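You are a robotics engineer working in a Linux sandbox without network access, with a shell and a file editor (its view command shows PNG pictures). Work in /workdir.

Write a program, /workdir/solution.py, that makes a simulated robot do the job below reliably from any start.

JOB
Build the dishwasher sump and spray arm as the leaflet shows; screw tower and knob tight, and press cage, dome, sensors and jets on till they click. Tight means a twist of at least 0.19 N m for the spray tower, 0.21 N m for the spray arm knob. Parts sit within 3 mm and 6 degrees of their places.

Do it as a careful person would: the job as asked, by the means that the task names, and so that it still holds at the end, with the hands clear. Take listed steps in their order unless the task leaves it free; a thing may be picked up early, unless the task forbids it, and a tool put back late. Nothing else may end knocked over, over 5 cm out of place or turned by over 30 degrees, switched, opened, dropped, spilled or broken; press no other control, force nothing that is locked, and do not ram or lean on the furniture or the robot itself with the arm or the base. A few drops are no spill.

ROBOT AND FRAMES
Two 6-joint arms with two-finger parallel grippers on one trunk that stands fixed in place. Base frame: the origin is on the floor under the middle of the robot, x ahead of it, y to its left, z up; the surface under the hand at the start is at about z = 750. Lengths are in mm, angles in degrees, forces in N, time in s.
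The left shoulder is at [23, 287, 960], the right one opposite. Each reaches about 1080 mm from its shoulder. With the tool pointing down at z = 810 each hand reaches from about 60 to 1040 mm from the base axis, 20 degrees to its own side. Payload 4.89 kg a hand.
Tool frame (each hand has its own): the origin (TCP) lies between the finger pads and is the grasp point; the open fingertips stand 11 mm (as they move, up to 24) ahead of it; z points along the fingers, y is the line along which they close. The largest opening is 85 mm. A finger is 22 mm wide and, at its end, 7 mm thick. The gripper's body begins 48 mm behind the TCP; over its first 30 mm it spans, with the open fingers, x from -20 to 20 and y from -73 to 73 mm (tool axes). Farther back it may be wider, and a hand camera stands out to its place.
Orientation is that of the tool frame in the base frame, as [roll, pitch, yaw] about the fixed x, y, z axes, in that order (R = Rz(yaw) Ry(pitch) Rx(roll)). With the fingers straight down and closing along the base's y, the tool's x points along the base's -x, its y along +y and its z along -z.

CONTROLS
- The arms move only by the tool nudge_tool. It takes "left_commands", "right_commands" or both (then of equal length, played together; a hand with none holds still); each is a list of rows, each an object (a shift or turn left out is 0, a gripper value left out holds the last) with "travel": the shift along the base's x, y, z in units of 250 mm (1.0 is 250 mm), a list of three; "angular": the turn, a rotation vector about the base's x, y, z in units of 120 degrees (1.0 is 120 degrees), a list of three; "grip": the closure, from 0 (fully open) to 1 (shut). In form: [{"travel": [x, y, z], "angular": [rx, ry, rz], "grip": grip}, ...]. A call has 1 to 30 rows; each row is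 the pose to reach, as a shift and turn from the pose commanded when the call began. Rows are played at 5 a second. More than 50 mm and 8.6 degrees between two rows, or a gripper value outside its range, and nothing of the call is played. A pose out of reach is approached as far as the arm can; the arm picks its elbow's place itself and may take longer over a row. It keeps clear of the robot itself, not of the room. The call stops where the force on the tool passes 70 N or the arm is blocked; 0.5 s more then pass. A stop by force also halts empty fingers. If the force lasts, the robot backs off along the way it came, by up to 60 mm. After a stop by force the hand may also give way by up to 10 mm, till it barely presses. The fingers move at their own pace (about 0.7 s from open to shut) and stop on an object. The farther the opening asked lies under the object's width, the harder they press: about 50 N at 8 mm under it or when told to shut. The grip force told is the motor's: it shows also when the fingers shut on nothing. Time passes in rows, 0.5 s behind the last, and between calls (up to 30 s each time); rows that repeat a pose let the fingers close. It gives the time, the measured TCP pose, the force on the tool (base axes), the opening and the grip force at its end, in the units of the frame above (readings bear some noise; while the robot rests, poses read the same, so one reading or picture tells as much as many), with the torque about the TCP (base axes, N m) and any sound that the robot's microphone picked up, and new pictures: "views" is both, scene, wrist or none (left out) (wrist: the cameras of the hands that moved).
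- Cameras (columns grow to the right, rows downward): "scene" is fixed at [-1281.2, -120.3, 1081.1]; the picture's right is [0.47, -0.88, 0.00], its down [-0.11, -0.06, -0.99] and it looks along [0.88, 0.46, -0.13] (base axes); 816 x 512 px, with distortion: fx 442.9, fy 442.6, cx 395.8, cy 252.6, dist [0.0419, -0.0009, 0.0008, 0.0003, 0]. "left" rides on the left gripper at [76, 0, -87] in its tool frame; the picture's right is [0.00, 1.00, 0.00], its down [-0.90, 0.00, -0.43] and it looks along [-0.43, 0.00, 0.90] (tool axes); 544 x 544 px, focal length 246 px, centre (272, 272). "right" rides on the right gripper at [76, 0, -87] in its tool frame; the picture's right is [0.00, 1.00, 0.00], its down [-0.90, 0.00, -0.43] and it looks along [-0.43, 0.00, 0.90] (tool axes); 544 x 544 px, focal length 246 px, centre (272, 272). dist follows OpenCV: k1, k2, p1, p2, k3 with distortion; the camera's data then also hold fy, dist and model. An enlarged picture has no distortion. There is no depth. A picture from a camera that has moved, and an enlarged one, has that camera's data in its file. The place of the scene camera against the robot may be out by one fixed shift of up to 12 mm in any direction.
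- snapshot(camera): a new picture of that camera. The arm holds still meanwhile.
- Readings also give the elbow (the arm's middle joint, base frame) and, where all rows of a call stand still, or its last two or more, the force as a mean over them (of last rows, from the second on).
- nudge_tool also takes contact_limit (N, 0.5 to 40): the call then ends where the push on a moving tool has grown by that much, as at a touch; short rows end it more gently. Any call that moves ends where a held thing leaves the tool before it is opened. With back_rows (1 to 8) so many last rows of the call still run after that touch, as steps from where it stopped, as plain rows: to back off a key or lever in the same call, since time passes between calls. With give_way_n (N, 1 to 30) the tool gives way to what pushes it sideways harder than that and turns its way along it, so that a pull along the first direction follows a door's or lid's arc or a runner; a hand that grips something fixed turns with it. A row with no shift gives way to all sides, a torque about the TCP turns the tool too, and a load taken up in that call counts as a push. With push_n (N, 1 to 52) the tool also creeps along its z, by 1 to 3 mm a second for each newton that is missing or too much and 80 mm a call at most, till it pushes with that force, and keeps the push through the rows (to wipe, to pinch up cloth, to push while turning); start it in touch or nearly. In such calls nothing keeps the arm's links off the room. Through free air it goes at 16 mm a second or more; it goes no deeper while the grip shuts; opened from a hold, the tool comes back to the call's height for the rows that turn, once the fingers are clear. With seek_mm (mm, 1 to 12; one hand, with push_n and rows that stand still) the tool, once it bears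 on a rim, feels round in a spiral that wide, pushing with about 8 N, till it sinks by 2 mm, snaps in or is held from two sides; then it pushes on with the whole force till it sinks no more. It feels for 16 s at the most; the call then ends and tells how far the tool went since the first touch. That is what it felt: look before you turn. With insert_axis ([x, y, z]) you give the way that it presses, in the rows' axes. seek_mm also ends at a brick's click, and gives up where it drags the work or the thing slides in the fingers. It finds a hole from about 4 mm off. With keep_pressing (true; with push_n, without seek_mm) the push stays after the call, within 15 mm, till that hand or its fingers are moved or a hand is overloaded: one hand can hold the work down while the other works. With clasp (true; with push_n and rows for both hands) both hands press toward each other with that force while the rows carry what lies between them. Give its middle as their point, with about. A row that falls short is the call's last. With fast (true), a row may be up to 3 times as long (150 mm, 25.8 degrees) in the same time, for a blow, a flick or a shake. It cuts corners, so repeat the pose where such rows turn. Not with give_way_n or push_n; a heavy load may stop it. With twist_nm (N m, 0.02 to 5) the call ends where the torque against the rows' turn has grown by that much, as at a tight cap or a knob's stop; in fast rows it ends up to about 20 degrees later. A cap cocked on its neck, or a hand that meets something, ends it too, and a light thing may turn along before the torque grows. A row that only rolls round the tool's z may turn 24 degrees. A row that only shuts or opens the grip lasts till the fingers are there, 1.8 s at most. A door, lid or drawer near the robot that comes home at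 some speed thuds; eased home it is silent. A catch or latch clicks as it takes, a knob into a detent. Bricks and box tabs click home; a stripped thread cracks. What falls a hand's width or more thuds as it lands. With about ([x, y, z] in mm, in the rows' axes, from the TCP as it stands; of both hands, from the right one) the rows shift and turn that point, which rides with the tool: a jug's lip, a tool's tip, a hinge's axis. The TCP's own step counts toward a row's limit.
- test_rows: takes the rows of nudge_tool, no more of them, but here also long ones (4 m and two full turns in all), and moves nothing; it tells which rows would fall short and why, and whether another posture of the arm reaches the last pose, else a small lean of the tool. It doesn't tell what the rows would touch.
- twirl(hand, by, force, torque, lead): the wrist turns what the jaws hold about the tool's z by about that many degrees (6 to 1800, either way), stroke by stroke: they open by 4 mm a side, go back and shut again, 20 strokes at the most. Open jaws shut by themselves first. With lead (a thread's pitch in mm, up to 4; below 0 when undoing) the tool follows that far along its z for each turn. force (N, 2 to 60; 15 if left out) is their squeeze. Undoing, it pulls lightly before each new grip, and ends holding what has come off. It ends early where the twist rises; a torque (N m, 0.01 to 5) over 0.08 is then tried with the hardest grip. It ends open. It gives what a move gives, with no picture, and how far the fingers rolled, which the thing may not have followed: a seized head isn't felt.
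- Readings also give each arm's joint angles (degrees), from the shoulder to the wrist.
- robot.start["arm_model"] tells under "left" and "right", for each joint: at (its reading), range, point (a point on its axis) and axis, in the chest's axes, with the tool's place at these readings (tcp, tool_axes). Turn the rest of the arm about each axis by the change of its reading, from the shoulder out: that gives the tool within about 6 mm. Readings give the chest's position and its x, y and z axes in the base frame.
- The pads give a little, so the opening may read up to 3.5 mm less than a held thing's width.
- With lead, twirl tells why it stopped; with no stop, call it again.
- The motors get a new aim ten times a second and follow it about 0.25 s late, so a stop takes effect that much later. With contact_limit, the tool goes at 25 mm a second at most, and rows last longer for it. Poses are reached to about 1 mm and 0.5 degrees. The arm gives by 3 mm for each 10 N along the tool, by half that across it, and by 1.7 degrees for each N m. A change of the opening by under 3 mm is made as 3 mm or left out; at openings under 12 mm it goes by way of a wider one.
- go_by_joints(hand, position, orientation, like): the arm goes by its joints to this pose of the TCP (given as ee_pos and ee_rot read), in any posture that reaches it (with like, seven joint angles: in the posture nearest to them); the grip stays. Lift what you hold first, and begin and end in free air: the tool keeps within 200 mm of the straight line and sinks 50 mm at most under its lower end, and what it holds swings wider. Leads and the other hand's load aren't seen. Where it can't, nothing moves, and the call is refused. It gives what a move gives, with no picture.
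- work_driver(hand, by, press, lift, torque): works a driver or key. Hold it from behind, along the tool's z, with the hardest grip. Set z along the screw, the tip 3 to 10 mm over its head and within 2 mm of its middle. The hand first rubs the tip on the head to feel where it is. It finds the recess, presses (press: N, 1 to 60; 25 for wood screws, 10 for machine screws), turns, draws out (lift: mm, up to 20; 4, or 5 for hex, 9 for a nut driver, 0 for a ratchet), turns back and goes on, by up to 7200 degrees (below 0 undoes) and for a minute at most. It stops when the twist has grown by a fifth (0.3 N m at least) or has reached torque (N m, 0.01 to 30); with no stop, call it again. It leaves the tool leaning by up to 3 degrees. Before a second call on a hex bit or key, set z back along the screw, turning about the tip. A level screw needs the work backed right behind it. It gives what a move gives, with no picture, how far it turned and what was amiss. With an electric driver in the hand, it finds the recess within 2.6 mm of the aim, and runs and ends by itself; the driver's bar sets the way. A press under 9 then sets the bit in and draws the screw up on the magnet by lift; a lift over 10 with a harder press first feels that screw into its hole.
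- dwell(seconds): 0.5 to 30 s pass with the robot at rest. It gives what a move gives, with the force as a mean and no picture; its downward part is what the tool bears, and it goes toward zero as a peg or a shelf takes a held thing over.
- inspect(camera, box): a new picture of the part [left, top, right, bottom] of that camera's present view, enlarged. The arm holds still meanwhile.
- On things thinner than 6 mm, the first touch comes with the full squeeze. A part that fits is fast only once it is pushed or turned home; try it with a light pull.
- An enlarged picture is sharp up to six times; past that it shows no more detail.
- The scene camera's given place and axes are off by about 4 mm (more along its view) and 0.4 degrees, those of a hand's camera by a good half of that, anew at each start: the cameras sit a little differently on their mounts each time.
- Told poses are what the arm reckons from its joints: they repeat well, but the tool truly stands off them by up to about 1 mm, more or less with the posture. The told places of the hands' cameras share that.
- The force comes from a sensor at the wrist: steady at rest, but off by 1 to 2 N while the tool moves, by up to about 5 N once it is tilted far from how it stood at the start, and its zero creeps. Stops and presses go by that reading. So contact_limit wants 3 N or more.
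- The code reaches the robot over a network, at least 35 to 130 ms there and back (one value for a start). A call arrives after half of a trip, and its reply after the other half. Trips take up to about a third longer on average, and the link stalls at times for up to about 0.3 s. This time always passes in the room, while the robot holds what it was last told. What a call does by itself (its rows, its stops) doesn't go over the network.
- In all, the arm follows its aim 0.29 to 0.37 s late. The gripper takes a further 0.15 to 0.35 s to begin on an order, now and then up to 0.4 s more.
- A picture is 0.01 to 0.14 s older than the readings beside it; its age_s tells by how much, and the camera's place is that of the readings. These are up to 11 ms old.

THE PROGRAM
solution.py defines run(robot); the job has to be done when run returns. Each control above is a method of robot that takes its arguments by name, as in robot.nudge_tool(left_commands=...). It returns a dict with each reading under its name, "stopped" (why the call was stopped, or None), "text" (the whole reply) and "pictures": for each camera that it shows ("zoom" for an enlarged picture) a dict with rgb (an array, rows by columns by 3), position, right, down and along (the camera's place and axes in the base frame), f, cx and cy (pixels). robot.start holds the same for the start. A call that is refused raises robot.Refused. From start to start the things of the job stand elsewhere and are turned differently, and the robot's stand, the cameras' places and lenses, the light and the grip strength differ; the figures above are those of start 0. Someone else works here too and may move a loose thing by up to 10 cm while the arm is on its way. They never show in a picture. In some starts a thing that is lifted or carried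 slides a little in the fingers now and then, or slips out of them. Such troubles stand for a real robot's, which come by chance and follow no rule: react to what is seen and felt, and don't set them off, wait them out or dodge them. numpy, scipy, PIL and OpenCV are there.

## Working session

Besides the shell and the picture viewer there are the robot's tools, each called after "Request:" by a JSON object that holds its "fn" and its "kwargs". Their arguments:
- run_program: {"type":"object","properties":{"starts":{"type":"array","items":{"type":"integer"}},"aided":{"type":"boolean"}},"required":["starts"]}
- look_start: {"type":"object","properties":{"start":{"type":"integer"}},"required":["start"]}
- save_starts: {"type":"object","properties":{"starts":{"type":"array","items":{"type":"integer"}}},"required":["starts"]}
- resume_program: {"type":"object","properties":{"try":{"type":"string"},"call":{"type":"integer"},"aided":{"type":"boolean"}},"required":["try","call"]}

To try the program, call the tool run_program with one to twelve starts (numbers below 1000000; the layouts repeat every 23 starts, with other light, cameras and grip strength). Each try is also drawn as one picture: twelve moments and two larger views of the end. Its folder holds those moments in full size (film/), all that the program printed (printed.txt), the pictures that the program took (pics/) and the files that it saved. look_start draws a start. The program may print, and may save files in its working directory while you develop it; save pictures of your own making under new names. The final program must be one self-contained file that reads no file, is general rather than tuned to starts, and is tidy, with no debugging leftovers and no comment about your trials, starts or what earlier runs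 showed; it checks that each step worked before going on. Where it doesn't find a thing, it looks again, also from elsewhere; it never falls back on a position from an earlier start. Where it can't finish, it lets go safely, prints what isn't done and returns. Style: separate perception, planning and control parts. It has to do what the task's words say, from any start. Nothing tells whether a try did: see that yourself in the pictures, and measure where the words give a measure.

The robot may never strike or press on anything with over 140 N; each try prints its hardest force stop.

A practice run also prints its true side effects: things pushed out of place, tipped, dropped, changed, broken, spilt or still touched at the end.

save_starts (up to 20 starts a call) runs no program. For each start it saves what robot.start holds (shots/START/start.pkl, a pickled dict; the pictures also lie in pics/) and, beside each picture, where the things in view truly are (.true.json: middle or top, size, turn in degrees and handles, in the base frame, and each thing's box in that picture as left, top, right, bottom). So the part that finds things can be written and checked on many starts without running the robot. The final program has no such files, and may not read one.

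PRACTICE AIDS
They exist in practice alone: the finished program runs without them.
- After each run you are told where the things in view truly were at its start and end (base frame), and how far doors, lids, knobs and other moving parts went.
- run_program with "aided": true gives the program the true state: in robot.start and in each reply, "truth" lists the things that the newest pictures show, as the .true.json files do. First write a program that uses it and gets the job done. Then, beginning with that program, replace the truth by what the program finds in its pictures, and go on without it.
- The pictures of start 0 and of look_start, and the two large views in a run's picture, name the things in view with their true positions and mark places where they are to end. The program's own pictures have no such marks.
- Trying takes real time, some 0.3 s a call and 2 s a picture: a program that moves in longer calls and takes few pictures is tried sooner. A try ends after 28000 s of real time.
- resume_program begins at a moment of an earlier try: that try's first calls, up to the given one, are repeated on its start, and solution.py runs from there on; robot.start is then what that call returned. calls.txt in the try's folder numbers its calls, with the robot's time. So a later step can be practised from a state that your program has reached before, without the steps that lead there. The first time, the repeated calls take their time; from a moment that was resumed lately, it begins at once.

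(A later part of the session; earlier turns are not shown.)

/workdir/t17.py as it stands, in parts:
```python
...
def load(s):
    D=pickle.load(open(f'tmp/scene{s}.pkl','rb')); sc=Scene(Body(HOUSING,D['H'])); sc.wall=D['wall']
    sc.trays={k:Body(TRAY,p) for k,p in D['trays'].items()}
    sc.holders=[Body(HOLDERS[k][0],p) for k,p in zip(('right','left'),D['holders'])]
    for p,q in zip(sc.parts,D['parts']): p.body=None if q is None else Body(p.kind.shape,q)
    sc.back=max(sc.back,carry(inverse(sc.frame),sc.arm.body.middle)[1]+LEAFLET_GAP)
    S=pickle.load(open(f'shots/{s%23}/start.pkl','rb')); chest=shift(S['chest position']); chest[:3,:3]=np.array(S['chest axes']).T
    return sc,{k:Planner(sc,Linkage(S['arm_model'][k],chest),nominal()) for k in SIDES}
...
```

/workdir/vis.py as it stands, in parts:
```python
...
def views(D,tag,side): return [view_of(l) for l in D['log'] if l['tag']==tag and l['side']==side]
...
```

```bash
cd /workdir; cat src/g_*.py; cat build.py; cat dev_log.py; cat t17.py; cat t16.py
```

```text
from f_control import *  # DEV
# ======================================================================================
# The job
# ======================================================================================


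class Failure(Exception):
    """The job cannot be finished."""


class Job:
    """The leaflet's steps, each tried till it has worked."""
    TRIES = 10

    def __init__(self, robot):
        self.robot = robot
        self.hands = {side: Hand(robot, side) for side in SIDES}
        self.scene, self.workers, self.busy = None, {}, set(SIDES)

    def worker(self, side):
        """The worker of one side, with the other hand out of its way."""
        for other in self.busy - {side}:
            self.workers[other].park()
        self.busy = {side}
        return self.workers[side]

    def persist(self, what, step, *arguments):
        """Runs a step again after each setback."""
        for attempt in range(self.TRIES):
            try:
                return step(*arguments)
            except Setback as setback:
                print(f"{what}: {setback}; looking again")
                for side in self.busy:
                    self.hands[side].lift(25)
        raise Failure(f"{what} went wrong {self.TRIES} times")

    def sight_housing(self):
        """Finds the housing in the first pictures, or else from other places."""
        views = [View(self.robot.start["pictures"][side], hand.camera, hand.pose, hand.opening)
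                 for side, hand in self.hands.items()]
        for place in ((650, 0), (650, 200), (650, -200), (800, 0), (500, 0), None):
            score, housing = max((find_housing(view, TABLE_HEIGHT) for view in views), key=lambda find: find[0])
            if score > 0.52:
                return housing
            if place:
                left, right = self.hands.values()
                left.move(tool_pose(PARKING["left"], 0))
                right.move(tool_pose((*place, TABLE_HEIGHT + 330), 0), rest=2)
                views = [right.look(carry(right.pose, Z * 300), 1000)]
        raise Failure("the housing is nowhere to be seen")

    def set_up(self):
        """Finds the housing and learns from it how the cameras sit and how high the table is."""
        housing, heights = self.sight_housing(), []
        self.use_scene(Scene(housing))
        for side in SIDES:
            self.persist("calibrating the camera", self.calibrate, side)
            heights.append(housing.pose[2, 3])
        housing.pose[2, 3] = np.mean(heights)
        self.use_scene(Scene(housing))

    def use_scene(self, scene):
        self.scene = scene
        self.workers = {side: Worker(hand, scene) for side, hand in self.hands.items()}

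    def calibrate(self, side):
        score = self.worker(side).calibrate()
        note("calibrated", side, score, origin(self.scene.housing.pose), origin(self.hands[side].camera.mount))  # DEV
        if score < 0.55:
            self.worker(side).find_housing()
            raise Setback("the pictures do not agree")

    def survey(self):
        """Finds the trays, the wall and the parts."""
        scene, sights = self.scene, []
        centre = carry(scene.frame, Y * (BENCH_BACK - 45))
        view = self.worker("right").observe(centre, 330, 260, 20)
        scene.discover([(view, centre, 150)], [scene.arm], scene.UPRIGHT)
        for side in ("right", "left"):
            centre = carry(scene.frame, X * SIDES[side] * TRAY_OFFSET)
            for yaw in (0, 40, -40):
                view = self.worker(side).observe(centre, 360, 205, 5, scene.forward + yaw)
                if side in scene.trays or scene.add_tray(side, view):
                    break
            else:
                raise Setback("a tray does not show")
            sights.append((view, centre, 260))
        parts = [part for part in scene.parts if part is not scene.arm]
        scene.discover(sights, parts, scene.UPRIGHT)
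        scene.discover(sights, parts, scene.FALLEN)

    def sweep(self, part, places, height, reach, slant=0):
        """Looks at places of the bench till a missing part shows; tells whether it has."""
        scene = self.scene
        for place in places:
            centre = np.array([*place[:2], scene.table])
            view = self.worker(scene.side_of(centre)).observe(centre, height, reach, slant)
            scene.update(view, centre, reach, part)
            if part.body:
                return True
        return False

    def search(self, part):
        """Looks for a missing part: where it was last, then all over the bench, then more closely and afresh."""
        scene = self.scene
        wide = carry(scene.frame, [(0, 0, 0), (TRAY_OFFSET, -40, 0), (-TRAY_OFFSET, -40, 0), (0, BENCH_BACK - 60, 0)])
        close = carry(scene.frame, list(itertools.product((330, 180, 0, -180, -330), (-110, 90), (0,))))
        if part.last_seen is not None:
            if self.sweep(part, [part.last_seen], 260, 170):
                return
            wide, close = (sorted(places, key=lambda place: np.linalg.norm(place - part.last_seen))
                           for places in (wide, close))
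        if self.sweep(part, wide, 340, 220):
            return
        for other in scene.parts:
            if other.state == "loose":
                other.lose()
        if self.sweep(part, close, 210, 130):
            return
        scene.doubts.clear()
        if not self.sweep(part, close, 210, 130, 30):
            raise Failure(f"the {part.kind.name} is nowhere to be seen")

    def fetch(self, part):
        """Takes a loose part so that it can be seated, putting it down in between as often as that needs."""
        for _ in range(4):
            if not part.body:
                self.search(part)
            worker = self.worker(self.scene.side_of(part.body.middle))
            angle = clear_angle(self.scene, part)
            if angle is not None:
                worker.turn_arm(angle)
            worker.locate(part)
            worker.pick(part)
            if worker.grip.direct:
                return
            worker.put_down()
        raise Setback("it does not come to stand upright")

    def fit(self, part):
        """Takes a part, seats it, and presses or screws it home. Jets are pressed later, two at a time."""
        for hand in self.hands.values():
            hand.clicks *= part.state == "seated"
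        if part.state == "loose":
            self.fetch(part)
        worker = self.worker(min(self.busy))
        if part.state == "held":
            worker.seat(part)
        worker.check_seat(part)
        if part.kind.fit == "jet":
            return
        if part.kind.fit != "loose":
            (worker.screw if part.kind.fit == "screw" else worker.press)(part)
            part.mount = shift(-Z * part.kind.rest) @ part.mount
            self.scene.restack()
        part.state = "done"

    def press_jets(self, pair):
        """Presses two jets that face each other at once, so that neither the spray arm nor the housing tips."""
        scene, hands = self.scene, list(self.hands.values())
        for jet in pair:
            if jet.state != "seated":
                self.fit(jet)
        self.worker("left").turn_arm(0)
        scene.arm.mount = level(scene.arm.mount)
        scene.restack()
        pair = sorted(pair, key=lambda jet: carry(inverse(scene.housing.pose), jet.body.middle)[0])
        self.busy, heights = set(SIDES), []
        for worker, jet in zip(self.workers.values(), pair):
            tool, opening = worker.planner.pressing(jet)
            if tool is None:
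                raise Setback("there is no room to press them")
            worker.travel(shift(Z * 20) @ tool, opening)
            worker.hand.clicks = 0
            heights.append(worker.hand.pose[2, 3] - tool[2, 3])
        zero = np.array([hand.force[2] for hand in hands])
        lower_together(hands, heights)
        for _ in range(12):
            push = np.array([hand.force[2] for hand in hands]) - zero
            note("jets", push, hands[0].clicks, [hand.pose[2, 3] for hand in hands])  # DEV
            if hands[0].clicks >= 2 or push.min() > 50 or not lower_together(hands, np.clip(0.3 * (53 - push), 0, 2.5)):
                break
        lower_together(hands, (-50, -50))
        for hand in hands:
            hand.aim = hand.pose
        if hands[0].clicks < 2 and push.min() < 48:
            raise Setback("they have not clicked")
        for jet in pair:
            jet.state = "done"

    def build(self):
        self.set_up()
        self.persist("looking over the bench", self.survey)
        for part in self.scene.parts:
            self.persist(part.kind.name, self.fit, part)
        for pair in (self.scene.jets[:2], self.scene.jets[2:]):
            self.persist("pressing the jets", self.press_jets, pair)
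        self.persist("setting the spray arm straight", self.worker("left").turn_arm, 0)

    def withdraw(self):
        """Puts down what is still held and takes the hands away."""
        for worker in self.workers.values():
            try:
                if worker.part:
                    worker.put_down()
                worker.park()
            except (Setback, self.robot.Refused) as trouble:
                print(f"clearing the {worker.hand.side} hand: {trouble}")


def run(robot):
    job = Job(robot)
    try:
        job.build()
    except (Failure, robot.Refused) as trouble:
        print(f"Stopped: {trouble}.")
    job.withdraw()
    parts = job.scene.parts if job.scene else []
    undone = [part.kind.name for part in parts if part.state != "done"] if parts else list(KINDS)
    print("Not done: " + ", ".join(undone) + "." if undone else "All parts are fitted.")
"""build.py [dev [TRY CALL]] -> solution.py"""
import sys,glob
dev=len(sys.argv)>1
out=[]
for f in sorted(glob.glob('/workdir/src/[a-z]_*.py')):
    t=''.join(l for l in open(f) if '# DEV' not in l or (dev and l.lstrip().startswith('note('))).strip('\n')
    out.append(t)
if dev: out.append(f"RESUME = {(sys.argv[2],int(sys.argv[3])) if len(sys.argv)>3 else None}\n"+open('/workdir/dev_log.py').read())
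open('/workdir/solution.py','w').write('\n\n\n'.join(out).rstrip('\n')+'\n')
import pickle, time, os
np.set_printoptions(precision=1, suppress=True, linewidth=250)
DEV = dict(job=None, calls=0, pending=None, n=0, t=0)
def _fmt(x):
    if isinstance(x, (float, np.floating)): return f'{x:.2f}'
    if isinstance(x, (tuple, list)): return '(' + ' '.join(map(_fmt, x)) + ')'
    return str(x)
def note(*things): print(f'  [{DEV["calls"]} p{DEV["n"]}]', *map(_fmt, things))
def _state(job):
    sc = job.scene
    return dict(H=sc.housing.pose, frame=sc.frame, wall=sc.wall, back=sc.back, trays={k: b.pose for k, b in sc.trays.items()},
        holders=[(k, b.pose) for k, b in zip(sc.trays, sc.holders)], busy=set(job.busy),
        parts=[(p.state, p.body and p.body.pose, p.mount, p.turned) for p in sc.parts],
        cams={k: (h.camera.mount, h.camera.grey, h.aim) for k, h in job.hands.items()},
        held={k: (w.part and sc.parts.index(w.part), w.grip and vars(w.grip), w.seen) for k, w in job.workers.items()})
def _restore(job, S):
    job.use_scene(Scene(Body(HOUSING, S['frame']))); sc = job.scene; sc.housing.pose = S['H']; sc.wall = S['wall']; job.busy = S['busy']
    sc.trays = {k: Body(TRAY, p) for k, p in S['trays'].items()}; sc.holders = [Body(HOLDERS[k][0], p) for k, p in S['holders']]
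    for p, (st, pose, mount, turned) in zip(sc.parts, S['parts']):
        p.state, p.body, p.mount, p.turned = st, None if pose is None else Body(p.kind.shape, pose), mount, turned
    sc.back = S.get('back') or carry(inverse(sc.frame), sc.arm.body.middle)[1] + LEAFLET_GAP
    for k, (m, g, aim) in S['cams'].items(): h = job.hands[k]; h.camera.mount, h.camera.grey, h.aim = m, g, aim
def _flush():
    if DEV['pending'] is None: return
    v, side = DEV['pending']; DEV['pending'] = None; job = DEV['job']
    if not job.scene: return
    with open('views.pkl', 'ab') as f:
        pickle.dump(dict(n=DEV['n'], call=DEV['calls'], side=side, tool=v.tool, opening=v.opening, mount=v.camera.mount, grey=v.camera.grey, state=_state(job), truth=DEV.get('truth'),
            pic=dict(jpg=cv2.imencode('.jpg', v.rgb[..., ::-1], [1, 95])[1], f=v.focal, cx=v.centre[0] + .5, cy=v.centre[1] + .5)), f)
class _Robot:
    def __init__(s, r):
        s.r = r; s.start = r.start; s.Refused = r.Refused
        if RESUME:
            first = pickle.load(open(f'/workdir/runs/{RESUME[0]}/start.pkl', 'rb')); now = r.dwell(seconds=0.5); DEV['calls'] = RESUME[1] + 1
            s.start = {**first, **{k: v for k, v in now.items() if k.startswith(('left_', 'right_'))}}
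        pickle.dump(s.start, open('start.pkl', 'wb'))
    def __getattr__(s, name):
        def call(**k):
            _flush(); DEV['calls'] += 1; rep = getattr(s.r, name)(**k)
            if 'truth' in rep:
                DEV['truth'] = rep['truth']; T = {t['name']: t for t in rep['truth']}; h = T.get('sump housing'); DEV['h'] = h = h or DEV.get('h')
                ys = {n[-5:]: round(wrap(T[n]['yaw'] - h['yaw'])) for n in ('spray tower', 'spray arm knob', 'lower spray arm') if h and n in T and T[n]['centre'][2] > 830}
                if any(DEV.setdefault('ys', {}).get(k) != v for k, v in ys.items()): DEV['ys'].update(ys); note('TRUE', ys, h['yaw'])
            if name != 'inspect':
                DEV['t'] = rep.get('t', 0)
                for l in rep['text'].split('\n'):
                    if not l.startswith(('t:', 'left_', 'right_', 'chest', 'head pan')) and 'joints allow' not in l and 'as much as was asked' not in l and 'amount asked' not in l and l.strip(): note('>>', l[:230])
            return rep
        return call
_look = Hand.look
def look(self, *a):
    v = _look(self, *a); DEV['n'] += 1; DEV['pending'] = (v, self.side); return v
Hand.look = look
_init = Job.__init__
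def init(self, robot): DEV['job'] = self; _init(self, robot)
Job.__init__ = init
_persist = Job.persist
def persist(self, what, step, *a):
    if RESUME and (what == 'looking over the bench' or (a and isinstance(a[0], Part) and (a[0].state == 'done' or a[0].state == 'seated' and a[0].kind.fit == 'jet')) or (a and isinstance(a[0], list) and a[0][0].state == 'done')): return
    print(f'== {what} call {DEV["calls"]} t {DEV["t"]} cpu {time.process_time():.0f}')
    pickle.dump(_state(self), open(f'state{DEV["calls"]}.pkl', 'wb'))
    return _persist(self, what, step, *a)
Job.persist = persist
_set_up = Job.set_up
def set_up(self):
    if not RESUME: return _set_up(self)
    _restore(self, pickle.load(open(f'/workdir/runs/{RESUME[0]}/state{RESUME[1]}.pkl', 'rb')))
Job.set_up = set_up
_run = run
def run(robot):
    try: _run(_Robot(robot))
    finally: _flush(); print('calls', DEV['calls'], 't', DEV['t'], 'cpu', round(time.process_time()))
from vis import *
from e_planning import *
import e_planning,time,sys
def load(s):
    D=pickle.load(open(f'tmp/scene{s}.pkl','rb')); sc=Scene(Body(HOUSING,D['H'])); sc.wall=D['wall']
    sc.trays={k:Body(TRAY,p) for k,p in D['trays'].items()}
    sc.holders=[Body(HOLDERS[k][0],p) for k,p in zip(('right','left'),D['holders'])]
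    for p,q in zip(sc.parts,D['parts']): p.body=None if q is None else Body(p.kind.shape,q)
    sc.back=max(sc.back,carry(inverse(sc.frame),sc.arm.body.middle)[1]+LEAFLET_GAP)
    S=pickle.load(open(f'shots/{s%23}/start.pkl','rb')); chest=shift(S['chest position']); chest[:3,:3]=np.array(S['chest axes']).T
    return sc,{k:Planner(sc,Linkage(S['arm_model'][k],chest),nominal()) for k in SIDES}
def desc(pl,T):
    lean,yaw=pl.linkage.split(T); return f'yaw{wrap(yaw-pl.scene.forward):5.0f} lean{lean@-ring(1,yaw+90)[0]:4.0f}'
def job(s,verbose=False):
    sc,P=load(s); out=[]; log=[]
    e_planning.note=lambda *a: (log.append(a),)
    for p in sc.parts:
        for k in range(4):
            if not p.body: out.append(f'{s} {p.kind.name} missing'); break
            pl=P[sc.side_of(p.body.middle)]; t0=time.time()
            a=clear_angle(sc,p)
            if a is not None: sc.arm.mount=shift(sc.arm.place)@turn(Z*a); sc.restack(); out.append(f'{s} {p.kind.name} arm to {a}')
            v=pl.viewpoint(p.body.middle,200,50); r=pl.pick(p); t=time.time()-t0
            if not r or v is None: out.append(f'{s} {p.kind.name} NO PLAN view {v is not None} t{t:.0f} tilt {tilt(p.body.pose):.0f} at {carry(inverse(sc.frame),p.body.middle)}'); break
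            T,g=r; c=log[-1][2]
            pts=sc.obstacles(p.body)
            if g.direct: _,U,rise=pl.seat(p,g,pts,5)
            else: _,U,rise=pl.set_down(p,g,pl.free_spots(p,pts),pts)
            if verbose or c>4 or t>6 or not g.direct: out.append(f'{s} {p.kind.name:13s} t{t:4.1f} cost{c:5.1f} tilt{tilt(p.body.pose):4.0f} {desc(pl,T)} play {(g.opening-g.width)/2:.1f} w{g.width:.0f} foot{carry(g.pose,(0,0,-0))-Z*fingertip(g.width)} -> {desc(pl,U)} rise {rise:.1f} tilt {tilt(U@g.pose):.0f}')
            if g.direct: break
            p.body.pose=U@g.pose
            if tilt(p.body.pose)<20: p.body.pose=level(p.body.pose)
        p.mount=shift(p.place); p.state='done'; p.body=Body(p.kind.shape,sc.home(p))
    return '\n'.join(out)
if __name__=='__main__':
    from multiprocessing import Pool
    cv2.setNumThreads(0)
    if len(sys.argv)==2: print(job(int(sys.argv[1]),True))
    else: print('\n'.join(x for x in Pool(2).map(job,list(map(int,sys.argv[1:])) or range(92,115),1) if x))
from vis import *
from d_scene import *
import d_scene,time,sys
def build(s,verbose=False):
    D=survey(s); H=Body(HOUSING,D['H']['right']); sc=Scene(H); out=[]
    d_scene.note=lambda *a: out.append(a)
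    sights=[]
    for side,sg in(('right',1),('left',-1)):
        v=views(D,'tray',side)[0]; ok=sc.add_tray(side,v); assert ok
        sights.append((v,carry(sc.frame,(sg*260,0,0)),290))
    t0=time.time()
    sc.discover([(views(D,'wide','right')[0],carry(sc.frame,(0,165,0)),120)],[sc.arm],sc.UPRIGHT); t1=time.time()
    rest=[p for p in sc.parts if p is not sc.arm]
    sc.discover(sights,rest,sc.UPRIGHT); t2=time.time(); sc.discover(sights,rest,sc.FALLEN); t3=time.time()
    bad=[]
    for p in sc.parts:
        tr=[np.array(t['centre']) for t in D['truth'] if NAMES.get(t['name'])==p.kind.name]
        if not p.body: bad.append((p.kind.name,'missing')); continue
        if tr:
            e=min(np.linalg.norm((p.body.middle-q)[:2]) for q in tr)
            if e>3 and not('jet' in p.kind.name and len(tr)<2): bad.append((p.kind.name,round(float(e),1),round(tilt(p.body.pose))))
    low=[(a[1],round(a[2],2),round(a[4])) for a in out if a[0]=='found' and (a[2]<.55 or a[1]=='spray arm')]
    pickle.dump(dict(H=H.pose,wall=sc.wall,trays={k:b.pose for k,b in sc.trays.items()},holders=[b.pose for b in sc.holders],parts=[p.body and p.body.pose for p in sc.parts]),open(f'tmp/scene{s}.pkl','wb'))
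    return f'{s} t{t1-t0:.0f} {t2-t1:.0f} {t3-t2:.0f} bad {bad} low {low}'
if __name__=='__main__':
    from multiprocessing import Pool
    cv2.setNumThreads(0); print('\n'.join(Pool(2).map(build,list(map(int,sys.argv[1:])) or range(92,115))))
```

```bash
cd /workdir; ls runs; ls runs/027_start2 runs/025_start2; cat exp10.py; grep -v "housing 0\.\|arm 0\." runs/027_start2/printed.txt | cut -c1-170 | head -120
```

```text
003_start2
004_start0
005_start0
006_start20
007_start2
008_start2
009_start19
010_start20
011_start2
012_start2
013_start2
014_start2
015_start2
016_start2
017_start2
018_start100
018_start101
018_start102
018_start103
018_start92
018_start93
018_start94
018_start95
018_start96
018_start97
018_start98
018_start99
019_start104
019_start105
019_start106
019_start107
019_start108
019_start109
019_start110
019_start111
019_start112
019_start113
019_start114
020_start2
021_start2
022_start2
023_start2
024_start2
025_start2
026_start2
027_start2
runs/025_start2:
calls.txt
film
film.png
pics
printed.txt
solution.py
start.pkl
state454.pkl
views.pkl

runs/027_start2:
calls.txt
film
film.png
pics
printed.txt
solution.py
start.pkl
views.pkl
def _yaws():
    T={t['name']:t for t in DEV['truth']}; h=DEV['h']['yaw']
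    return [round(wrap(T[n]['yaw']-h)) if n in T else None for n in ('spray tower','spray arm knob','lower spray arm')]
def turns(h,steps,tag,z):
    out=[]
    for d in steps:
        h.play([turn(-Z*d,origin(h.aim))@h.aim]*3); t=h.torque[2]-z; h.look(origin(h.pose),160); y=_yaws(); out.append(f'{t:.2f}:{y[1]}/{y[2]}')
        if abs(t)>0.75: break
    LOG.append(f'{tag} fz {h.force[2]:.0f} tower {y[0]} '+' '.join(out))
LOG=[]
def _build(self):
    self.set_up(); sc=self.scene; k=[p for p in sc.parts if p.kind.name=='knob'][0]; k.mount=shift(k.place); k.state='done'; sc.restack()
    w=self.worker('right'); h=w.hand; h.aim=h.pose; h.set_opening(44); h.lift(40)
    c=origin(sc.home(sc.arm)); b=h.linkage.bearing(c)
    def hub():
        w.find_housing(); arm=level(sc.arm.body.pose)
        T=tool_pose(c+Z*(1+fingertip(44)), b+40+wrap(heading(arm)-b-40,180)); w.travel(shift(Z*45)@T,58); h.settle(shift(Z*45)@T,np.zeros(3)); h.lower(T[2,3],4); h.play([h.aim]*3); z=h.torque[2]; h.set_opening(0); return z
    def knob():
        T=tool_pose(c+Z*(18+6.5+fingertip(32)), b+60); w.travel(shift(Z*30)@T,44); h.settle(shift(Z*30)@T,np.zeros(3)); h.lower(T[2,3],4); h.play([h.aim]*3); z=h.torque[2]; h.set_opening(0); return z
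    def off(o): h.set_opening(o); h.lift(50)
    PLAN(h,hub,knob,off)
    print('\n'.join(LOG))
Job.build=_build
note=lambda *a: None
hub ccw fz 1 tower -130 -0.01:-31/-180 -0.10:-29/-178 -0.04:-26/-175 -0.05:-26/-172
hub cw fz 0 tower -130 0.06:-26/-176 0.07:-27/-179 0.08:-27/177 0.09:-30/173 0.11:-33/169 0.13:-37/165 0.15:-41/161 0.20:-45/157 0.21:-49/153 0.22:-53/149 0.23:-57/145 0.
hub ccw fz 1 tower -123 -0.14:-96/105 -0.16:-92/109 -0.15:-88/113
Not done: orange jet, orange jet, blue jet, blue jet.
calls 673 t 1125.2 cpu 5
```

```bash
cd /workdir; grep -v "housing 0\.\|arm 0\." runs/025_start2/printed.txt | cut -c1-150 | tail -70; echo; grep -v "housing 0\.\|arm 0\." runs/026_start2/printed.txt | cut -c1-150 | tail -75
```

```text
== knob call 454 t 0 cpu 1
  [455 p0] TRUE {'tower': -130} -138.00
  [456 p1] grip knob 0.00 (44 -47.59 0.00 [ 0.  -0.  29.8])
  [460 p2] home in 0.74 [-0.2 -0.1  0. ] 0.00
  [466 p3] home in 0.78 [0.1 0.3 0. ] 0.00
  [467 p3] gripped 31.70 32 [0.4 0.1 1.2]
  [468 p4] in hand 0.80 0.12 [-0.8  0.   1. ] [ 0.  -0.3  0. ]
  [470 p4] TRUE {'tower': -130, ' knob': -125} -138.00
  [471 p4] TRUE {'tower': -130, ' knob': -15} -138.00
  [474 p6] in hand 0.79 0.07 [-0.8  0.   0.9] [ 0.1  0.  -0. ]
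  [480 p6] inserted 7.90 0 [1.  0.2 1.2]
  [481 p6] TRUE {'tower': -130, ' knob': -172} -138.00
  [482 p6] TRUE {'tower': -130, ' knob': 47} -138.00
  [483 p7] stroke 299.80 True 0.04 [ 1.2 -0.2  3.9] -1.50 
  [486 p8] seated 0.70 [-0.7 -0.4  0. ] -0.00
  [499 p8] TRUE {'tower': -130, ' knob': -111} -138.00
  [500 p8] TRUE {'tower': -130, ' knob': 107} -138.00
  [501 p9] stroke 600.10 True 0.05 [ 0.  -0.6  4. ] -1.72 
  [511 p9] TRUE {'tower': -130, ' knob': 106} -138.00
  [512 p9] TRUE {'tower': -130, ' knob': -52} -138.00
  [513 p9] TRUE {'tower': -130, ' knob': 165} -138.00
  [514 p10] stroke 900.50 True 0.00 [-0.1  0.6  3.1] -1.52 
  [525 p10] TRUE {'tower': -130, ' knob': 7} -138.00
  [526 p10] TRUE {'tower': -130, ' knob': -135} -138.00
  [527 p11] stroke 1200.80 True 0.03 [0.5 0.4 3.4] -1.54 
  [537 p11] TRUE {'tower': -130, ' knob': 67} -138.00
  [538 p11] TRUE {'tower': -130, ' knob': -21} -138.00
  [539 p12] stroke 1444.10 False -0.16 [0.9 0.  0.2] -1.69 
  [551 p12] TRUE {'tower': -130, ' knob': -22} -138.00
  [552 p13] tighten 2 0.25 [-2.1 -1.5 10.3] 
  [553 p13] TRUE {'tower': -130, ' knob': -24} -138.00
  [554 p14] tighten 4 0.23 [-1.9 -1.  10.2] 
  [555 p14] TRUE {'tower': -130, ' knob': -26} -138.00
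  [556 p15] tighten 6 0.28 [-1.9 -0.9 10.1] 
  [557 p15] TRUE {'tower': -130, ' knob': -28} -138.00
  [558 p16] tighten 8 0.28 [-1.6 -1.3 10. ] 
  [559 p16] TRUE {'tower': -130, ' knob': -30} -138.00
  [560 p17] tighten 10 0.28 [-1.5 -1.4 10.3] 
  [561 p17] TRUE {'tower': -130, ' knob': -32} -138.00
  [562 p18] tighten 12 0.29 [-2.  -1.1  8.1] 
  [563 p18] TRUE {'tower': -130, ' knob': -33} -138.00
  [564 p19] tighten 14 0.49 [-2.1 -0.8  8.3] 
  [566 p20] tighten 16 0.42 [-2.  -0.9  8.6] 
  [568 p21] tighten 18 0.46 [-1.1  2.6 10. ] 
  [570 p22] tighten 20 0.33 [-0.3  3.2  8.3] 
  [572 p23] tighten 22 0.61 [-1.5  1.2 10. ] 
Not done: bearing ring, spray arm, orange jet, orange jet, blue jet, blue jet.
calls 578 t 999.4 cpu 3

  [607 p15] TRUE {'tower': -130, ' knob': -39, 'y arm': 178} -138.00
  [608 p16] tighten 8 0.28 [-0.4 -1.2  8.9] 
  [609 p16] TRUE {'tower': -130, ' knob': -40, 'y arm': 178} -138.00
  [610 p17] tighten 10 0.32 [0.3 1.1 8.8] 
  [611 p17] TRUE {'tower': -130, ' knob': -41, 'y arm': 178} -138.00
  [612 p18] tighten 12 0.30 [-0.5 -1.2  8.5] 
  [613 p18] TRUE {'tower': -130, ' knob': -41, 'y arm': 177} -138.00
  [614 p19] tighten 14 0.36 [0.2 0.9 8.6] 
  [615 p19] TRUE {'tower': -130, ' knob': -43, 'y arm': 177} -138.00
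  [616 p20] tighten 16 0.41 [ 0.3 -1.3  9.1] 
  [617 p20] TRUE {'tower': -130, ' knob': -44, 'y arm': 176} -138.00
  [618 p21] tighten 18 0.43 [ 0.6 -1.1  8.9] 
  [620 p22] tighten 20 0.46 [-0.1 -1.2  7.4] 
  [621 p22] TRUE {'tower': -130, ' knob': -45, 'y arm': 176} -138.00
  [622 p23] tighten 22 0.47 [-0.2 -0.9  7. ] 
  [623 p23] TRUE {'tower': -130, ' knob': -46, 'y arm': 175} -138.00
  [624 p24] tighten 24 0.50 [ 0.7 -0.2  6.6] 
  [625 p24] TRUE {'tower': -130, ' knob': -47, 'y arm': 175} -138.00
  [626 p25] tighten 26 0.49 [ 0.6 -1.   6.3] 
  [627 p25] TRUE {'tower': -130, ' knob': -47, 'y arm': 174} -138.00
  [628 p26] tighten 28 0.52 [ 1.1 -0.4  6.9] 
  [629 p26] TRUE {'tower': -130, ' knob': -48, 'y arm': 174} -138.00
  [630 p27] tighten 30 0.47 [4.  1.6 6.3] 
  [632 p28] tighten 32 0.48 [ 1.6 -0.1  6.7] 
  [633 p28] TRUE {'tower': -130, ' knob': -48, 'y arm': 173} -138.00
  [634 p29] tighten 34 0.43 [ 0.4 -1.2  6.3] 
  [635 p29] TRUE {'tower': -130, ' knob': -49, 'y arm': 173} -138.00
  [636 p30] tighten 36 0.44 [ 0.8 -0.6  6.7] 
  [638 p31] tighten 38 0.42 [ 0.4 -1.1  7.1] 
  [639 p31] TRUE {'tower': -130, ' knob': -49, 'y arm': 172} -138.00
  [640 p32] tighten 40 0.46 [ 0.6 -0.8  6.8] 
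  [641 p32] TRUE {'tower': -130, ' knob': -50, 'y arm': 172} -138.00
  [642 p33] tighten 42 0.45 [ 0.7 -0.9  4.4] 
  [644 p34] tighten 44 0.47 [ 1.1 -0.2  4.6] 
  [646 p35] tighten 46 0.45 [ 3.3 -0.8  4.5] 
  [647 p35] TRUE {'tower': -130, ' knob': -51, 'y arm': 171} -138.00
  [648 p36] tighten 48 0.42 [ 3.5 -0.2  4.7] 
  [650 p37] tighten 50 0.38 [ 3.4 -0.8  4.3] 
  [652 p38] tighten 52 0.37 [ 1.4 -0.3  4.3] 
  [654 p39] tighten 54 0.34 [ 1.4 -0.7  4.6] 
  [656 p40] tighten 56 0.33 [ 1.3 -0.9  4.3] 
  [658 p41] tighten 58 0.30 [ 0.8 -0.5  4.8] 
  [659 p41] TRUE {'tower': -130, ' knob': -52, 'y arm': 171} -138.00
  [660 p42] tighten 60 0.26 [ 1.  -0.1  5.2] 
  [662 p43] tighten 62 0.26 [ 1.  -1.   4.8] 
  [663 p43] TRUE {'tower': -130, ' knob': -52, 'y arm': 170} -138.00
  [664 p44] tighten 64 0.43 [ 1.9 -0.9  5.3] 
  [666 p45] tighten 66 0.55 [ 2.  -1.4  5.2] 
  [668 p46] tighten 68 0.66 [ 1.  -0.7  4.4] 
  [669 p46] TRUE {'tower': -130, ' knob': -53, 'y arm': 170} -138.00
  [678 p47] hub 44.00 [ 0.1 -0.5  1. ]
  [680 p47] TRUE {'tower': -130, ' knob': -54, 'y arm': 168} -138.00
  [681 p48] hubturn 2 0.21 [-1.9 -2.1 10.9] 
  [682 p48] TRUE {'tower': -130, ' knob': -56, 'y arm': 166} -138.00
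  [683 p49] hubturn 4 0.25 [-1.4 -1.9 10.8] 
  [684 p49] TRUE {'tower': -130, ' knob': -58, 'y arm': 164} -138.00
  [685 p50] hubturn 6 0.26 [-1.2 -1.4 11.3] 
  [686 p50] TRUE {'tower': -130, ' knob': -60, 'y arm': 162} -138.00
  [687 p51] hubturn 8 0.26 [-1.  -1.3 10.8] 
  [688 p51] TRUE {'tower': -130, ' knob': -61, 'y arm': 161} -138.00
  [689 p52] hubturn 10 0.32 [-0.9 -1.6 11.6] 
  [690 p52] TRUE {'tower': -130, ' knob': -63, 'y arm': 159} -138.00
  [691 p53] hubturn 12 0.33 [-1.9 -2.  11.3] 
  [692 p53] TRUE {'tower': -130, ' knob': -65, 'y arm': 157} -138.00
  [693 p54] hubturn 14 0.26 [ 0.6 -1.4 11.1] 
  [694 p54] TRUE {'tower': -130, ' knob': -66, 'y arm': 156} -138.00
  [695 p55] hubturn 16 0.27 [ 0.6 -1.6 10.6] 
  [696 p55] TRUE {'tower': -130, ' knob': -68, 'y arm': 154} -138.00
  [697 p56] hubturn 18 0.29 [ 1.2 -1.7 10.6] 
  [698 p56] TRUE {'tower': -130, ' knob': -69, 'y arm': 153} -138.00
  [699 p57] hubturn 20 0.19 [ 0.5 -2.1 10.1] 
  [700 p57] TRUE {'tower': -130, ' knob': -70, 'y arm': 152} -138.00
  [701 p57] TRUE {'tower': -130, ' knob': -69, 'y arm': 152} -138.00
Not done: orange jet, orange jet, blue jet, blue jet.
calls 706 t 1153.4 cpu 12
```

```bash
cd /workdir; cat runs/027_start2/printed.txt | cut -c1-600; tail -22 runs/027_start2/solution.py | head -22; grep -v "housing 0\.\|arm 0\." runs/026_start2/printed.txt | cut -c1-150 | head -42; grep -v "housing 0\.\|arm 0\." runs/024_start2/printed.txt | cut -c1-150 | grep -n "stroke\|tighten\|TRUE" | head -120
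```

```text
hub ccw fz 1 tower -130 -0.01:-31/-180 -0.10:-29/-178 -0.04:-26/-175 -0.05:-26/-172
hub cw fz 0 tower -130 0.06:-26/-176 0.07:-27/-179 0.08:-27/177 0.09:-30/173 0.11:-33/169 0.13:-37/165 0.15:-41/161 0.20:-45/157 0.21:-49/153 0.22:-53/149 0.23:-57/145 0.33:-61/141 0.27:-65/137 0.26:-67/135 0.24:-69/133 0.22:-71/131 0.26:-72/129 0.37:-76/125 0.34:-80/121 0.36:-84/118 0.40:-88/114 0.41:-91/110 0.45:-95/106 0.48:-99/102
hub ccw fz 1 tower -123 -0.14:-96/105 -0.16:-92/109 -0.15:-88/113
Not done: orange jet, orange jet, blue jet, blue jet.
calls 673 t 1125.2 cpu 5
    out=[]
    for d in steps:
        h.play([turn(-Z*d,origin(h.aim))@h.aim]*3); t=h.torque[2]-z; h.look(origin(h.pose),160); y=_yaws(); out.append(f'{t:.2f}:{y[1]}/{y[2]}')
        if abs(t)>0.75: break
    LOG.append(f'{tag} fz {h.force[2]:.0f} tower {y[0]} '+' '.join(out))
LOG=[]
def _build(self):
    self.set_up(); sc=self.scene; k=[p for p in sc.parts if p.kind.name=='knob'][0]; k.mount=shift(k.place); k.state='done'; sc.restack()
    w=self.worker('right'); h=w.hand; h.aim=h.pose; h.set_opening(44); h.lift(40)
    c=origin(sc.home(sc.arm)); b=h.linkage.bearing(c)
    def hub():
        w.find_housing(); arm=level(sc.arm.body.pose)
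        T=tool_pose(c+Z*(1+fingertip(44)), b+40+wrap(heading(arm)-b-40,180)); w.travel(shift(Z*45)@T,58); h.settle(shift(Z*45)@T,np.zeros(3)); h.lower(T[2,3],4); h.play([h.aim]*3); z=h.torque[2]; h.set_opening(0); return z
    def knob():
        T=tool_pose(c+Z*(18+6.5+fingertip(32)), b+60); w.travel(shift(Z*30)@T,44); h.settle(shift(Z*30)@T,np.zeros(3)); h.lower(T[2,3],4); h.play([h.aim]*3); z=h.torque[2]; h.set_opening(0); return z
    def off(o): h.set_opening(o); h.lift(50)
    PLAN(h,hub,knob,off)
    print('\n'.join(LOG))
Job.build=_build
note=lambda *a: None
def PLAN(h,hub,knob,off):
    z=hub(); turns(h,[0,-3,-3,-3],'hub ccw',z); turns(h,[4]*24,'hub cw',z); turns(h,[-4]*3,'hub ccw',z); off(58)
== knob call 513 t 0 cpu 0
  [514 p0] TRUE {'tower': -130, 'y arm': 179} -138.00
  [515 p1] grip knob 0.00 (44 -47.59 0.00 [-0.   0.  29.8])
  [519 p2] home in 0.74 [-0.3 -0.   0. ] 0.00
  [522 p3] home in 0.78 [0.2 0.2 0. ] 0.00
  [523 p3] gripped 31.70 32 [0.7 0.3 1. ]
  [524 p4] in hand 0.80 0.13 [-0.8 -0.   0.9] [ 0.  -0.5  0. ]
  [526 p4] TRUE {'tower': -130, ' knob': -124, 'y arm': 179} -138.00
  [527 p4] TRUE {'tower': -130, ' knob': -15, 'y arm': 179} -138.00
  [530 p6] in hand 0.84 0.06 [-0.7  0.   0.7] [ 0.1 -0.1 -0. ]
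  [532 p6] inserted 7.90 0 [0.6 1.  0.5]
  [533 p6] TRUE {'tower': -130, ' knob': -172, 'y arm': 179} -138.00
  [534 p6] TRUE {'tower': -130, ' knob': 46, 'y arm': 179} -138.00
  [535 p7] stroke 300.10 True 0.04 [-3.3 -0.6  3.8] -1.70 
  [538 p8] seated 0.77 [-0.4 -0.1  0. ] -0.00
  [548 p8] TRUE {'tower': -130, ' knob': -112, 'y arm': 179} -138.00
  [549 p8] TRUE {'tower': -130, ' knob': 106, 'y arm': 179} -138.00
  [550 p9] stroke 600.10 True 0.06 [-0.2 -3.6  3.8] -2.02 
  [561 p9] TRUE {'tower': -130, ' knob': -53, 'y arm': 179} -138.00
  [562 p9] TRUE {'tower': -130, ' knob': 165, 'y arm': 179} -138.00
  [563 p10] stroke 900.30 True 0.02 [-0.8 -0.5  3. ] -1.41 
  [574 p10] TRUE {'tower': -130, ' knob': 7, 'y arm': 179} -138.00
  [575 p10] TRUE {'tower': -130, ' knob': -135, 'y arm': 179} -138.00
  [576 p11] stroke 1200.30 True 0.02 [ 0.6 -0.6  3.2] -1.73 
  [587 p11] TRUE {'tower': -130, ' knob': 67, 'y arm': 179} -138.00
  [588 p11] TRUE {'tower': -130, ' knob': -32, 'y arm': 179} -138.00
  [589 p12] stroke 1461.80 False -0.11 [0.8 0.5 0.6] -2.09 
  [590 p12] TRUE {'tower': -130, ' knob': -31, 'y arm': -180} -138.00
  [601 p12] TRUE {'tower': -130, ' knob': -33, 'y arm': 179} -138.00
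  [602 p13] tighten 2 0.15 [-0.1 -1.3  9. ] 
  [603 p13] TRUE {'tower': -130, ' knob': -35, 'y arm': 179} -138.00
  [604 p14] tighten 4 0.19 [ 0.  -1.4  8.9] 
  [605 p14] TRUE {'tower': -130, ' knob': -37, 'y arm': 179} -138.00
  [606 p15] tighten 6 0.23 [ 0.1 -1.1  9. ] 
  [607 p15] TRUE {'tower': -130, ' knob': -39, 'y arm': 178} -138.00
  [608 p16] tighten 8 0.28 [-0.4 -1.2  8.9] 
  [609 p16] TRUE {'tower': -130, ' knob': -40, 'y arm': 178} -138.00
  [610 p17] tighten 10 0.32 [0.3 1.1 8.8] 
  [611 p17] TRUE {'tower': -130, ' knob': -41, 'y arm': 178} -138.00
  [612 p18] tighten 12 0.30 [-0.5 -1.2  8.5] 
  [613 p18] TRUE {'tower': -130, ' knob': -41, 'y arm': 177} -138.00
  [614 p19] tighten 14 0.36 [0.2 0.9 8.6] 
7:  [310 p4] TRUE {'tower': 3} -138.00
8:  [311 p4] TRUE {'tower': 143} -138.00
9:  [312 p4] TRUE {'tower': -131} -138.00
10:  [314 p5] TRUE {'tower': -130} -138.00
13:  [318 p6] TRUE {'tower': 72} -138.00
14:  [319 p6] TRUE {'tower': -71} -138.00
15:  [320 p7] stroke 300.70 True 0.05 [ 0.1 -0.4  3.3] -2.10 
17:  [333 p8] TRUE {'tower': 132} -138.00
18:  [334 p8] TRUE {'tower': -11} -138.00
19:  [335 p9] stroke 600.70 True 0.04 [ 0.8 -0.5  3.1] -1.57 
20:  [346 p9] TRUE {'tower': -169} -138.00
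21:  [347 p9] TRUE {'tower': 49} -138.00
22:  [348 p10] stroke 900.90 True 0.03 [ 0.3 -0.6  2.7] -1.83 
23:  [359 p10] TRUE {'tower': -108} -138.00
24:  [360 p11] stroke 1058.60 False 0.05 [1.6 0.  1.6] -0.69 
25:  [368 p11] TRUE {'tower': -110} -138.00
26:  [369 p12] tighten 2 0.15 [-1.4 -1.5  8.9] 
27:  [370 p12] TRUE {'tower': -112} -138.00
28:  [371 p13] tighten 4 0.18 [-1.3 -1.3  8.8] 
29:  [372 p13] TRUE {'tower': -114} -138.00
30:  [373 p14] tighten 6 0.21 [-1.9 -1.3  9.1] 
31:  [374 p14] TRUE {'tower': -116} -138.00
32:  [375 p15] tighten 8 0.24 [-1.4 -0.9  8.7] 
33:  [376 p15] TRUE {'tower': -118} -138.00
34:  [377 p16] tighten 10 0.26 [-2.1 -1.6  9. ] 
35:  [378 p16] TRUE {'tower': -120} -138.00
36:  [379 p17] tighten 12 0.27 [-1.5 -1.1  9.1] 
37:  [380 p17] TRUE {'tower': -122} -138.00
38:  [381 p18] tighten 14 0.31 [-1.5 -1.7  8.8] 
39:  [382 p18] TRUE {'tower': -124} -138.00
40:  [383 p19] tighten 16 0.33 [-1.3 -1.5  8.8] 
41:  [384 p19] TRUE {'tower': -125} -138.00
42:  [385 p20] tighten 18 0.34 [-1.5 -1.9  8.6] 
43:  [386 p20] TRUE {'tower': -127} -138.00
44:  [387 p21] tighten 20 0.34 [-1.4 -1.4  8.5] 
45:  [388 p21] TRUE {'tower': -129} -138.00
46:  [389 p22] tighten 22 0.34 [-1.3 -1.4  8.8] 
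47:  [390 p22] TRUE {'tower': -130} -138.00
48:  [391 p23] tighten 24 0.53 [-0.9 -1.3  8.7] 
85:  [499 p48] TRUE {'tower': -130, 'y arm': 111} -138.00
86:  [500 p48] TRUE {'tower': -130, 'y arm': -180} -138.00
87:  [502 p49] TRUE {'tower': -130, 'y arm': 179} -138.00
97:  [525 p55] TRUE {'tower': -130, ' knob': -124, 'y arm': 179} -138.00
98:  [526 p55] TRUE {'tower': -130, ' knob': -15, 'y arm': 179} -138.00
101:  [533 p57] TRUE {'tower': -130, ' knob': -173, 'y arm': 179} -138.00
102:  [534 p57] TRUE {'tower': -130, ' knob': 46, 'y arm': 179} -138.00
103:  [535 p58] stroke 300.20 True 0.08 [0.9 3.  2.9] -1.90 
105:  [552 p59] TRUE {'tower': -130, ' knob': -112, 'y arm': 179} -138.00
106:  [553 p59] TRUE {'tower': -130, ' knob': 106, 'y arm': 179} -138.00
107:  [554 p60] stroke 600.10 True 0.06 [ 0.5 -0.2  3. ] -2.02 
108:  [562 p60] TRUE {'tower': -130, ' knob': -52, 'y arm': 179} -138.00
109:  [563 p60] TRUE {'tower': -130, ' knob': 165, 'y arm': 179} -138.00
110:  [564 p61] stroke 900.30 True 0.00 [-0.6 -0.4  3.4] -1.81 
111:  [571 p61] TRUE {'tower': -130, ' knob': 8, 'y arm': 179} -138.00
112:  [572 p61] TRUE {'tower': -130, ' knob': -134, 'y arm': 179} -138.00
113:  [573 p62] stroke 1200.40 True 0.06 [0.1 0.  3.1] -1.73 
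114:  [580 p62] TRUE {'tower': -130, ' knob': 69, 'y arm': 179} -138.00
115:  [581 p62] TRUE {'tower': -130, ' knob': -30, 'y arm': 179} -138.00
116:  [582 p63] stroke 1463.00 False -0.09 [ 0.5 -3.   0.4] -2.19 
117:  [589 p63] TRUE {'tower': -130, ' knob': -30, 'y arm': -180} -138.00
118:  [590 p63] TRUE {'tower': -130, ' knob': -30, 'y arm': 179} -138.00
119:  [591 p63] TRUE {'tower': -130, ' knob': -32, 'y arm': 179} -138.00
120:  [592 p64] tighten 2 0.11 [-5.1 -1.3  9.1] 
121:  [593 p64] TRUE {'tower': -130, ' knob': -34, 'y arm': 179} -138.00
122:  [594 p65] tighten 4 0.14 [-2.6 -0.8  8.7] 
123:  [595 p65] TRUE {'tower': -130, ' knob': -35, 'y arm': 179} -138.00
124:  [596 p65] TRUE {'tower': -130, ' knob': -36, 'y arm': 179} -138.00
125:  [596 p66] tighten 6 0.16 [-1.9 -0.9  8.6] 
126:  [597 p66] TRUE {'tower': -130, ' knob': -38, 'y arm': 178} -138.00
127:  [598 p67] tighten 8 0.25 [-2.3 -0.9  8.6] 
128:  [599 p67] TRUE {'tower': -130, ' knob': -39, 'y arm': 178} -138.00
129:  [600 p68] tighten 10 0.26 [-4.6 -1.4  9.1] 
130:  [601 p68] TRUE {'tower': -130, ' knob': -40, 'y arm': 178} -138.00
131:  [602 p69] tighten 12 0.31 [-4.8 -1.6  8.7] 
132:  [603 p69] TRUE {'tower': -130, ' knob': -42, 'y arm': 177} -138.00
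133:  [604 p70] tighten 14 0.35 [-1.9 -0.7  8.7] 
135:  [618 p71] TRUE {'tower': -130, ' knob': -59, 'y arm': 160} -138.00
173:  [742 p101] TRUE {'tower': -112, ' knob': -39, 'y arm': -180} -138.00
190:  [774 p103] TRUE {'tower': -113, ' knob': -39, 'y arm': -180} -138.00
```

```bash
cd /workdir; cat > t25.py <<'E'
import pickle,sys
def it(r):
    f=open(f'runs/{r}/views.pkl','rb')
    while True:
        try: yield pickle.load(f)
        except EOFError: return
for r in sys.argv[1:]:
    last=None
    for v in it(r):
        if not v['truth']: continue
        T={t['name']:t for t in v['truth']}
        row=[(n[-5:],T[n]['centre'],T[n]['size']) for n in T if any(k in n for k in('tower','knob','arm','ring')) and T[n]['centre'][2]>830]
        if row!=last: print(r,v['n'],row); last=row
    print(v['truth'][0])
E
python3 t25.py 025_start2 027_start2 | cut -c1-260 | head -50
```

```text
025_start2 1 [('tower', [614.0, 40.0, 838.0], [56.0, 56.0, 79.0])]
025_start2 5 [('tower', [614.0, 40.0, 838.0], [56.0, 56.0, 79.0]), (' knob', [614.0, 40.0, 900.0], [32.0, 32.0, 16.0])]
025_start2 6 [('tower', [614.0, 40.0, 838.0], [56.0, 56.0, 79.0]), (' knob', [614.0, 40.0, 890.0], [32.0, 32.0, 16.0])]
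025_start2 7 [('tower', [614.0, 40.0, 838.0], [56.0, 56.0, 79.0]), (' knob', [614.0, 40.0, 883.0], [32.0, 32.0, 16.0])]
025_start2 9 [('tower', [614.0, 40.0, 838.0], [56.0, 56.0, 79.0]), (' knob', [614.0, 40.0, 882.0], [32.0, 32.0, 16.0])]
025_start2 10 [('tower', [614.0, 40.0, 838.0], [56.0, 56.0, 79.0]), (' knob', [614.0, 40.0, 880.0], [32.0, 32.0, 16.0])]
025_start2 11 [('tower', [614.0, 40.0, 838.0], [56.0, 56.0, 79.0]), (' knob', [614.0, 40.0, 878.0], [32.0, 32.0, 16.0])]
025_start2 12 [('tower', [614.0, 40.0, 838.0], [56.0, 56.0, 79.0]), (' knob', [614.0, 40.0, 877.0], [32.0, 32.0, 16.0])]
{'name': 'sump housing', 'centre': [600.0, 56.0, 784.0], 'size': [216.0, 216.0, 68.0], 'yaw': -138.0, 'tilt': 0, 'foot_top_z': [750.0, 818.0]}
027_start2 1 [(' ring', [614.0, 40.0, 847.0], [30.0, 29.0, 8.0]), ('y arm', [614.0, 40.0, 861.0], [420.0, 44.0, 21.0]), ('tower', [614.0, 40.0, 838.0], [56.0, 56.0, 79.0]), (' knob', [614.0, 40.0, 877.0], [32.0, 32.0, 16.0])]
027_start2 30 [(' ring', [614.0, 40.0, 847.0], [30.0, 29.0, 8.0]), ('y arm', [614.0, 40.0, 861.0], [420.0, 44.0, 21.0]), ('tower', [614.0, 40.0, 839.0], [56.0, 56.0, 79.0]), (' knob', [614.0, 40.0, 877.0], [32.0, 32.0, 16.0])]
{'name': 'sump housing', 'centre': [600.0, 56.0, 784.0], 'size': [216.0, 216.0, 68.0], 'yaw': -138.0, 'tilt': 0, 'foot_top_z': [750.0, 818.0]}
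```

```bash
cd /workdir; python3 t25.py 026_start2 024_start2 | grep knob | sed 's/\[614.0, 40.0, //g; s/, \[[0-9., ]*\])/)/g' | cut -c1-200 | head -24; sed -n 515,545p runs/026_start2/calls.txt | cut -c1-200; sed -n 466,486p runs/025_start2/calls.txt | cut -c1-200
```

```text
026_start2 5 [(' ring', 847.0]), ('y arm', 861.0]), ('tower', 838.0]), (' knob', 901.0])]
026_start2 6 [(' ring', 847.0]), ('y arm', 861.0]), ('tower', 838.0]), (' knob', 890.0])]
026_start2 7 [(' ring', 847.0]), ('y arm', 861.0]), ('tower', [615.0, 40.0, 838.0]), (' knob', [615.0, 40.0, 883.0])]
026_start2 8 [(' ring', 847.0]), ('y arm', 861.0]), ('tower', 838.0]), (' knob', 883.0])]
026_start2 9 [(' ring', 847.0]), ('y arm', 861.0]), ('tower', 838.0]), (' knob', 882.0])]
026_start2 10 [(' ring', 847.0]), ('y arm', 861.0]), ('tower', 838.0]), (' knob', [615.0, 40.0, 880.0])]
026_start2 11 [(' ring', 847.0]), ('y arm', 861.0]), ('tower', 838.0]), (' knob', 878.0])]
026_start2 12 [(' ring', 847.0]), ('y arm', 861.0]), ('tower', 838.0]), (' knob', 877.0])]
026_start2 19 [(' ring', 847.0]), ('y arm', 861.0]), ('tower', 838.0]), (' knob', [615.0, 40.0, 877.0])]
026_start2 20 [(' ring', 847.0]), ('y arm', 861.0]), ('tower', 838.0]), (' knob', 877.0])]
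024_start2 56 [(' ring', 847.0]), ('y arm', 861.0]), ('tower', 838.0]), (' knob', [614.0, 39.0, 901.0])]
024_start2 57 [(' ring', 847.0]), ('y arm', 861.0]), ('tower', 838.0]), (' knob', [615.0, 41.0, 890.0])]
024_start2 58 [(' ring', 847.0]), ('y arm', 861.0]), ('tower', 838.0]), (' knob', 883.0])]
024_start2 60 [(' ring', 847.0]), ('y arm', 861.0]), ('tower', 838.0]), (' knob', 882.0])]
024_start2 61 [(' ring', 847.0]), ('y arm', 861.0]), ('tower', 838.0]), (' knob', [615.0, 40.0, 880.0])]
024_start2 62 [(' ring', 847.0]), ('y arm', 861.0]), ('tower', 838.0]), (' knob', 878.0])]
024_start2 63 [(' ring', 847.0]), ('y arm', 861.0]), ('tower', 838.0]), (' knob', 877.0])]
024_start2 64 [(' ring', 847.0]), ('y arm', 861.0]), ('tower', [615.0, 40.0, 838.0]), (' knob', [615.0, 40.0, 877.0])]
024_start2 68 [(' ring', 847.0]), ('y arm', [615.0, 40.0, 861.0]), ('tower', [615.0, 40.0, 838.0]), (' knob', [615.0, 40.0, 877.0])]
024_start2 70 [(' ring', 847.0]), ('y arm', 861.0]), ('tower', [615.0, 40.0, 838.0]), (' knob', [615.0, 40.0, 877.0])]
024_start2 71 [(' ring', 847.0]), ('y arm', 861.0]), ('tower', 838.0]), (' knob', 877.0])]
024_start2 102 [(' ring', 847.0]), ('y arm', 862.0]), ('tower', 839.0]), (' knob', 877.0])]
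024_start2 103 [(' ring', 847.0]), ('y arm', [615.0, 40.0, 862.0]), ('tower', [615.0, 40.0, 839.0]), (' knob', [615.0, 40.0, 877.0])]
515 885.7 s inspect
516 886.9 s nudge_tool
517 888.4 s nudge_tool
518 890.7 s nudge_tool
519 890.8 s inspect
520 892.1 s nudge_tool
521 894.5 s nudge_tool
522 894.5 s inspect
523 896.1 s nudge_tool
524 896.2 s inspect
525 898.1 s nudge_tool
526 902.9 s nudge_tool
527 907.4 s nudge_tool
528 907.5 s inspect
529 909.5 s nudge_tool
530 909.6 s inspect
531 911.2 s nudge_tool
532 912.8 s nudge_tool
533 917.5 s nudge_tool
534 921.9 s nudge_tool
535 921.9 s inspect
536 923.7 s nudge_tool
537 925.9 s nudge_tool
538 925.9 s inspect
539 927.4 s nudge_tool
540 929.0 s nudge_tool
541 933.8 s nudge_tool
542 938.5 s nudge_tool
543 939.9 s nudge_tool
544 941.0 s nudge_tool
545 942.1 s nudge_tool
466 806.8 s inspect
467 809.0 s nudge_tool
468 809.1 s inspect
469 811.1 s nudge_tool
470 815.9 s nudge_tool
471 820.4 s nudge_tool
472 820.5 s inspect
473 822.5 s nudge_tool
474 822.6 s inspect
475 824.3 s nudge_tool
476 825.4 s nudge_tool
477 826.6 s nudge_tool
478 827.7 s nudge_tool
479 828.9 s nudge_tool
480 830.3 s nudge_tool
481 836.3 s nudge_tool
482 840.6 s nudge_tool
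483 840.7 s inspect
484 842.0 s nudge_tool
485 844.2 s nudge_tool
486 844.2 s inspect
```

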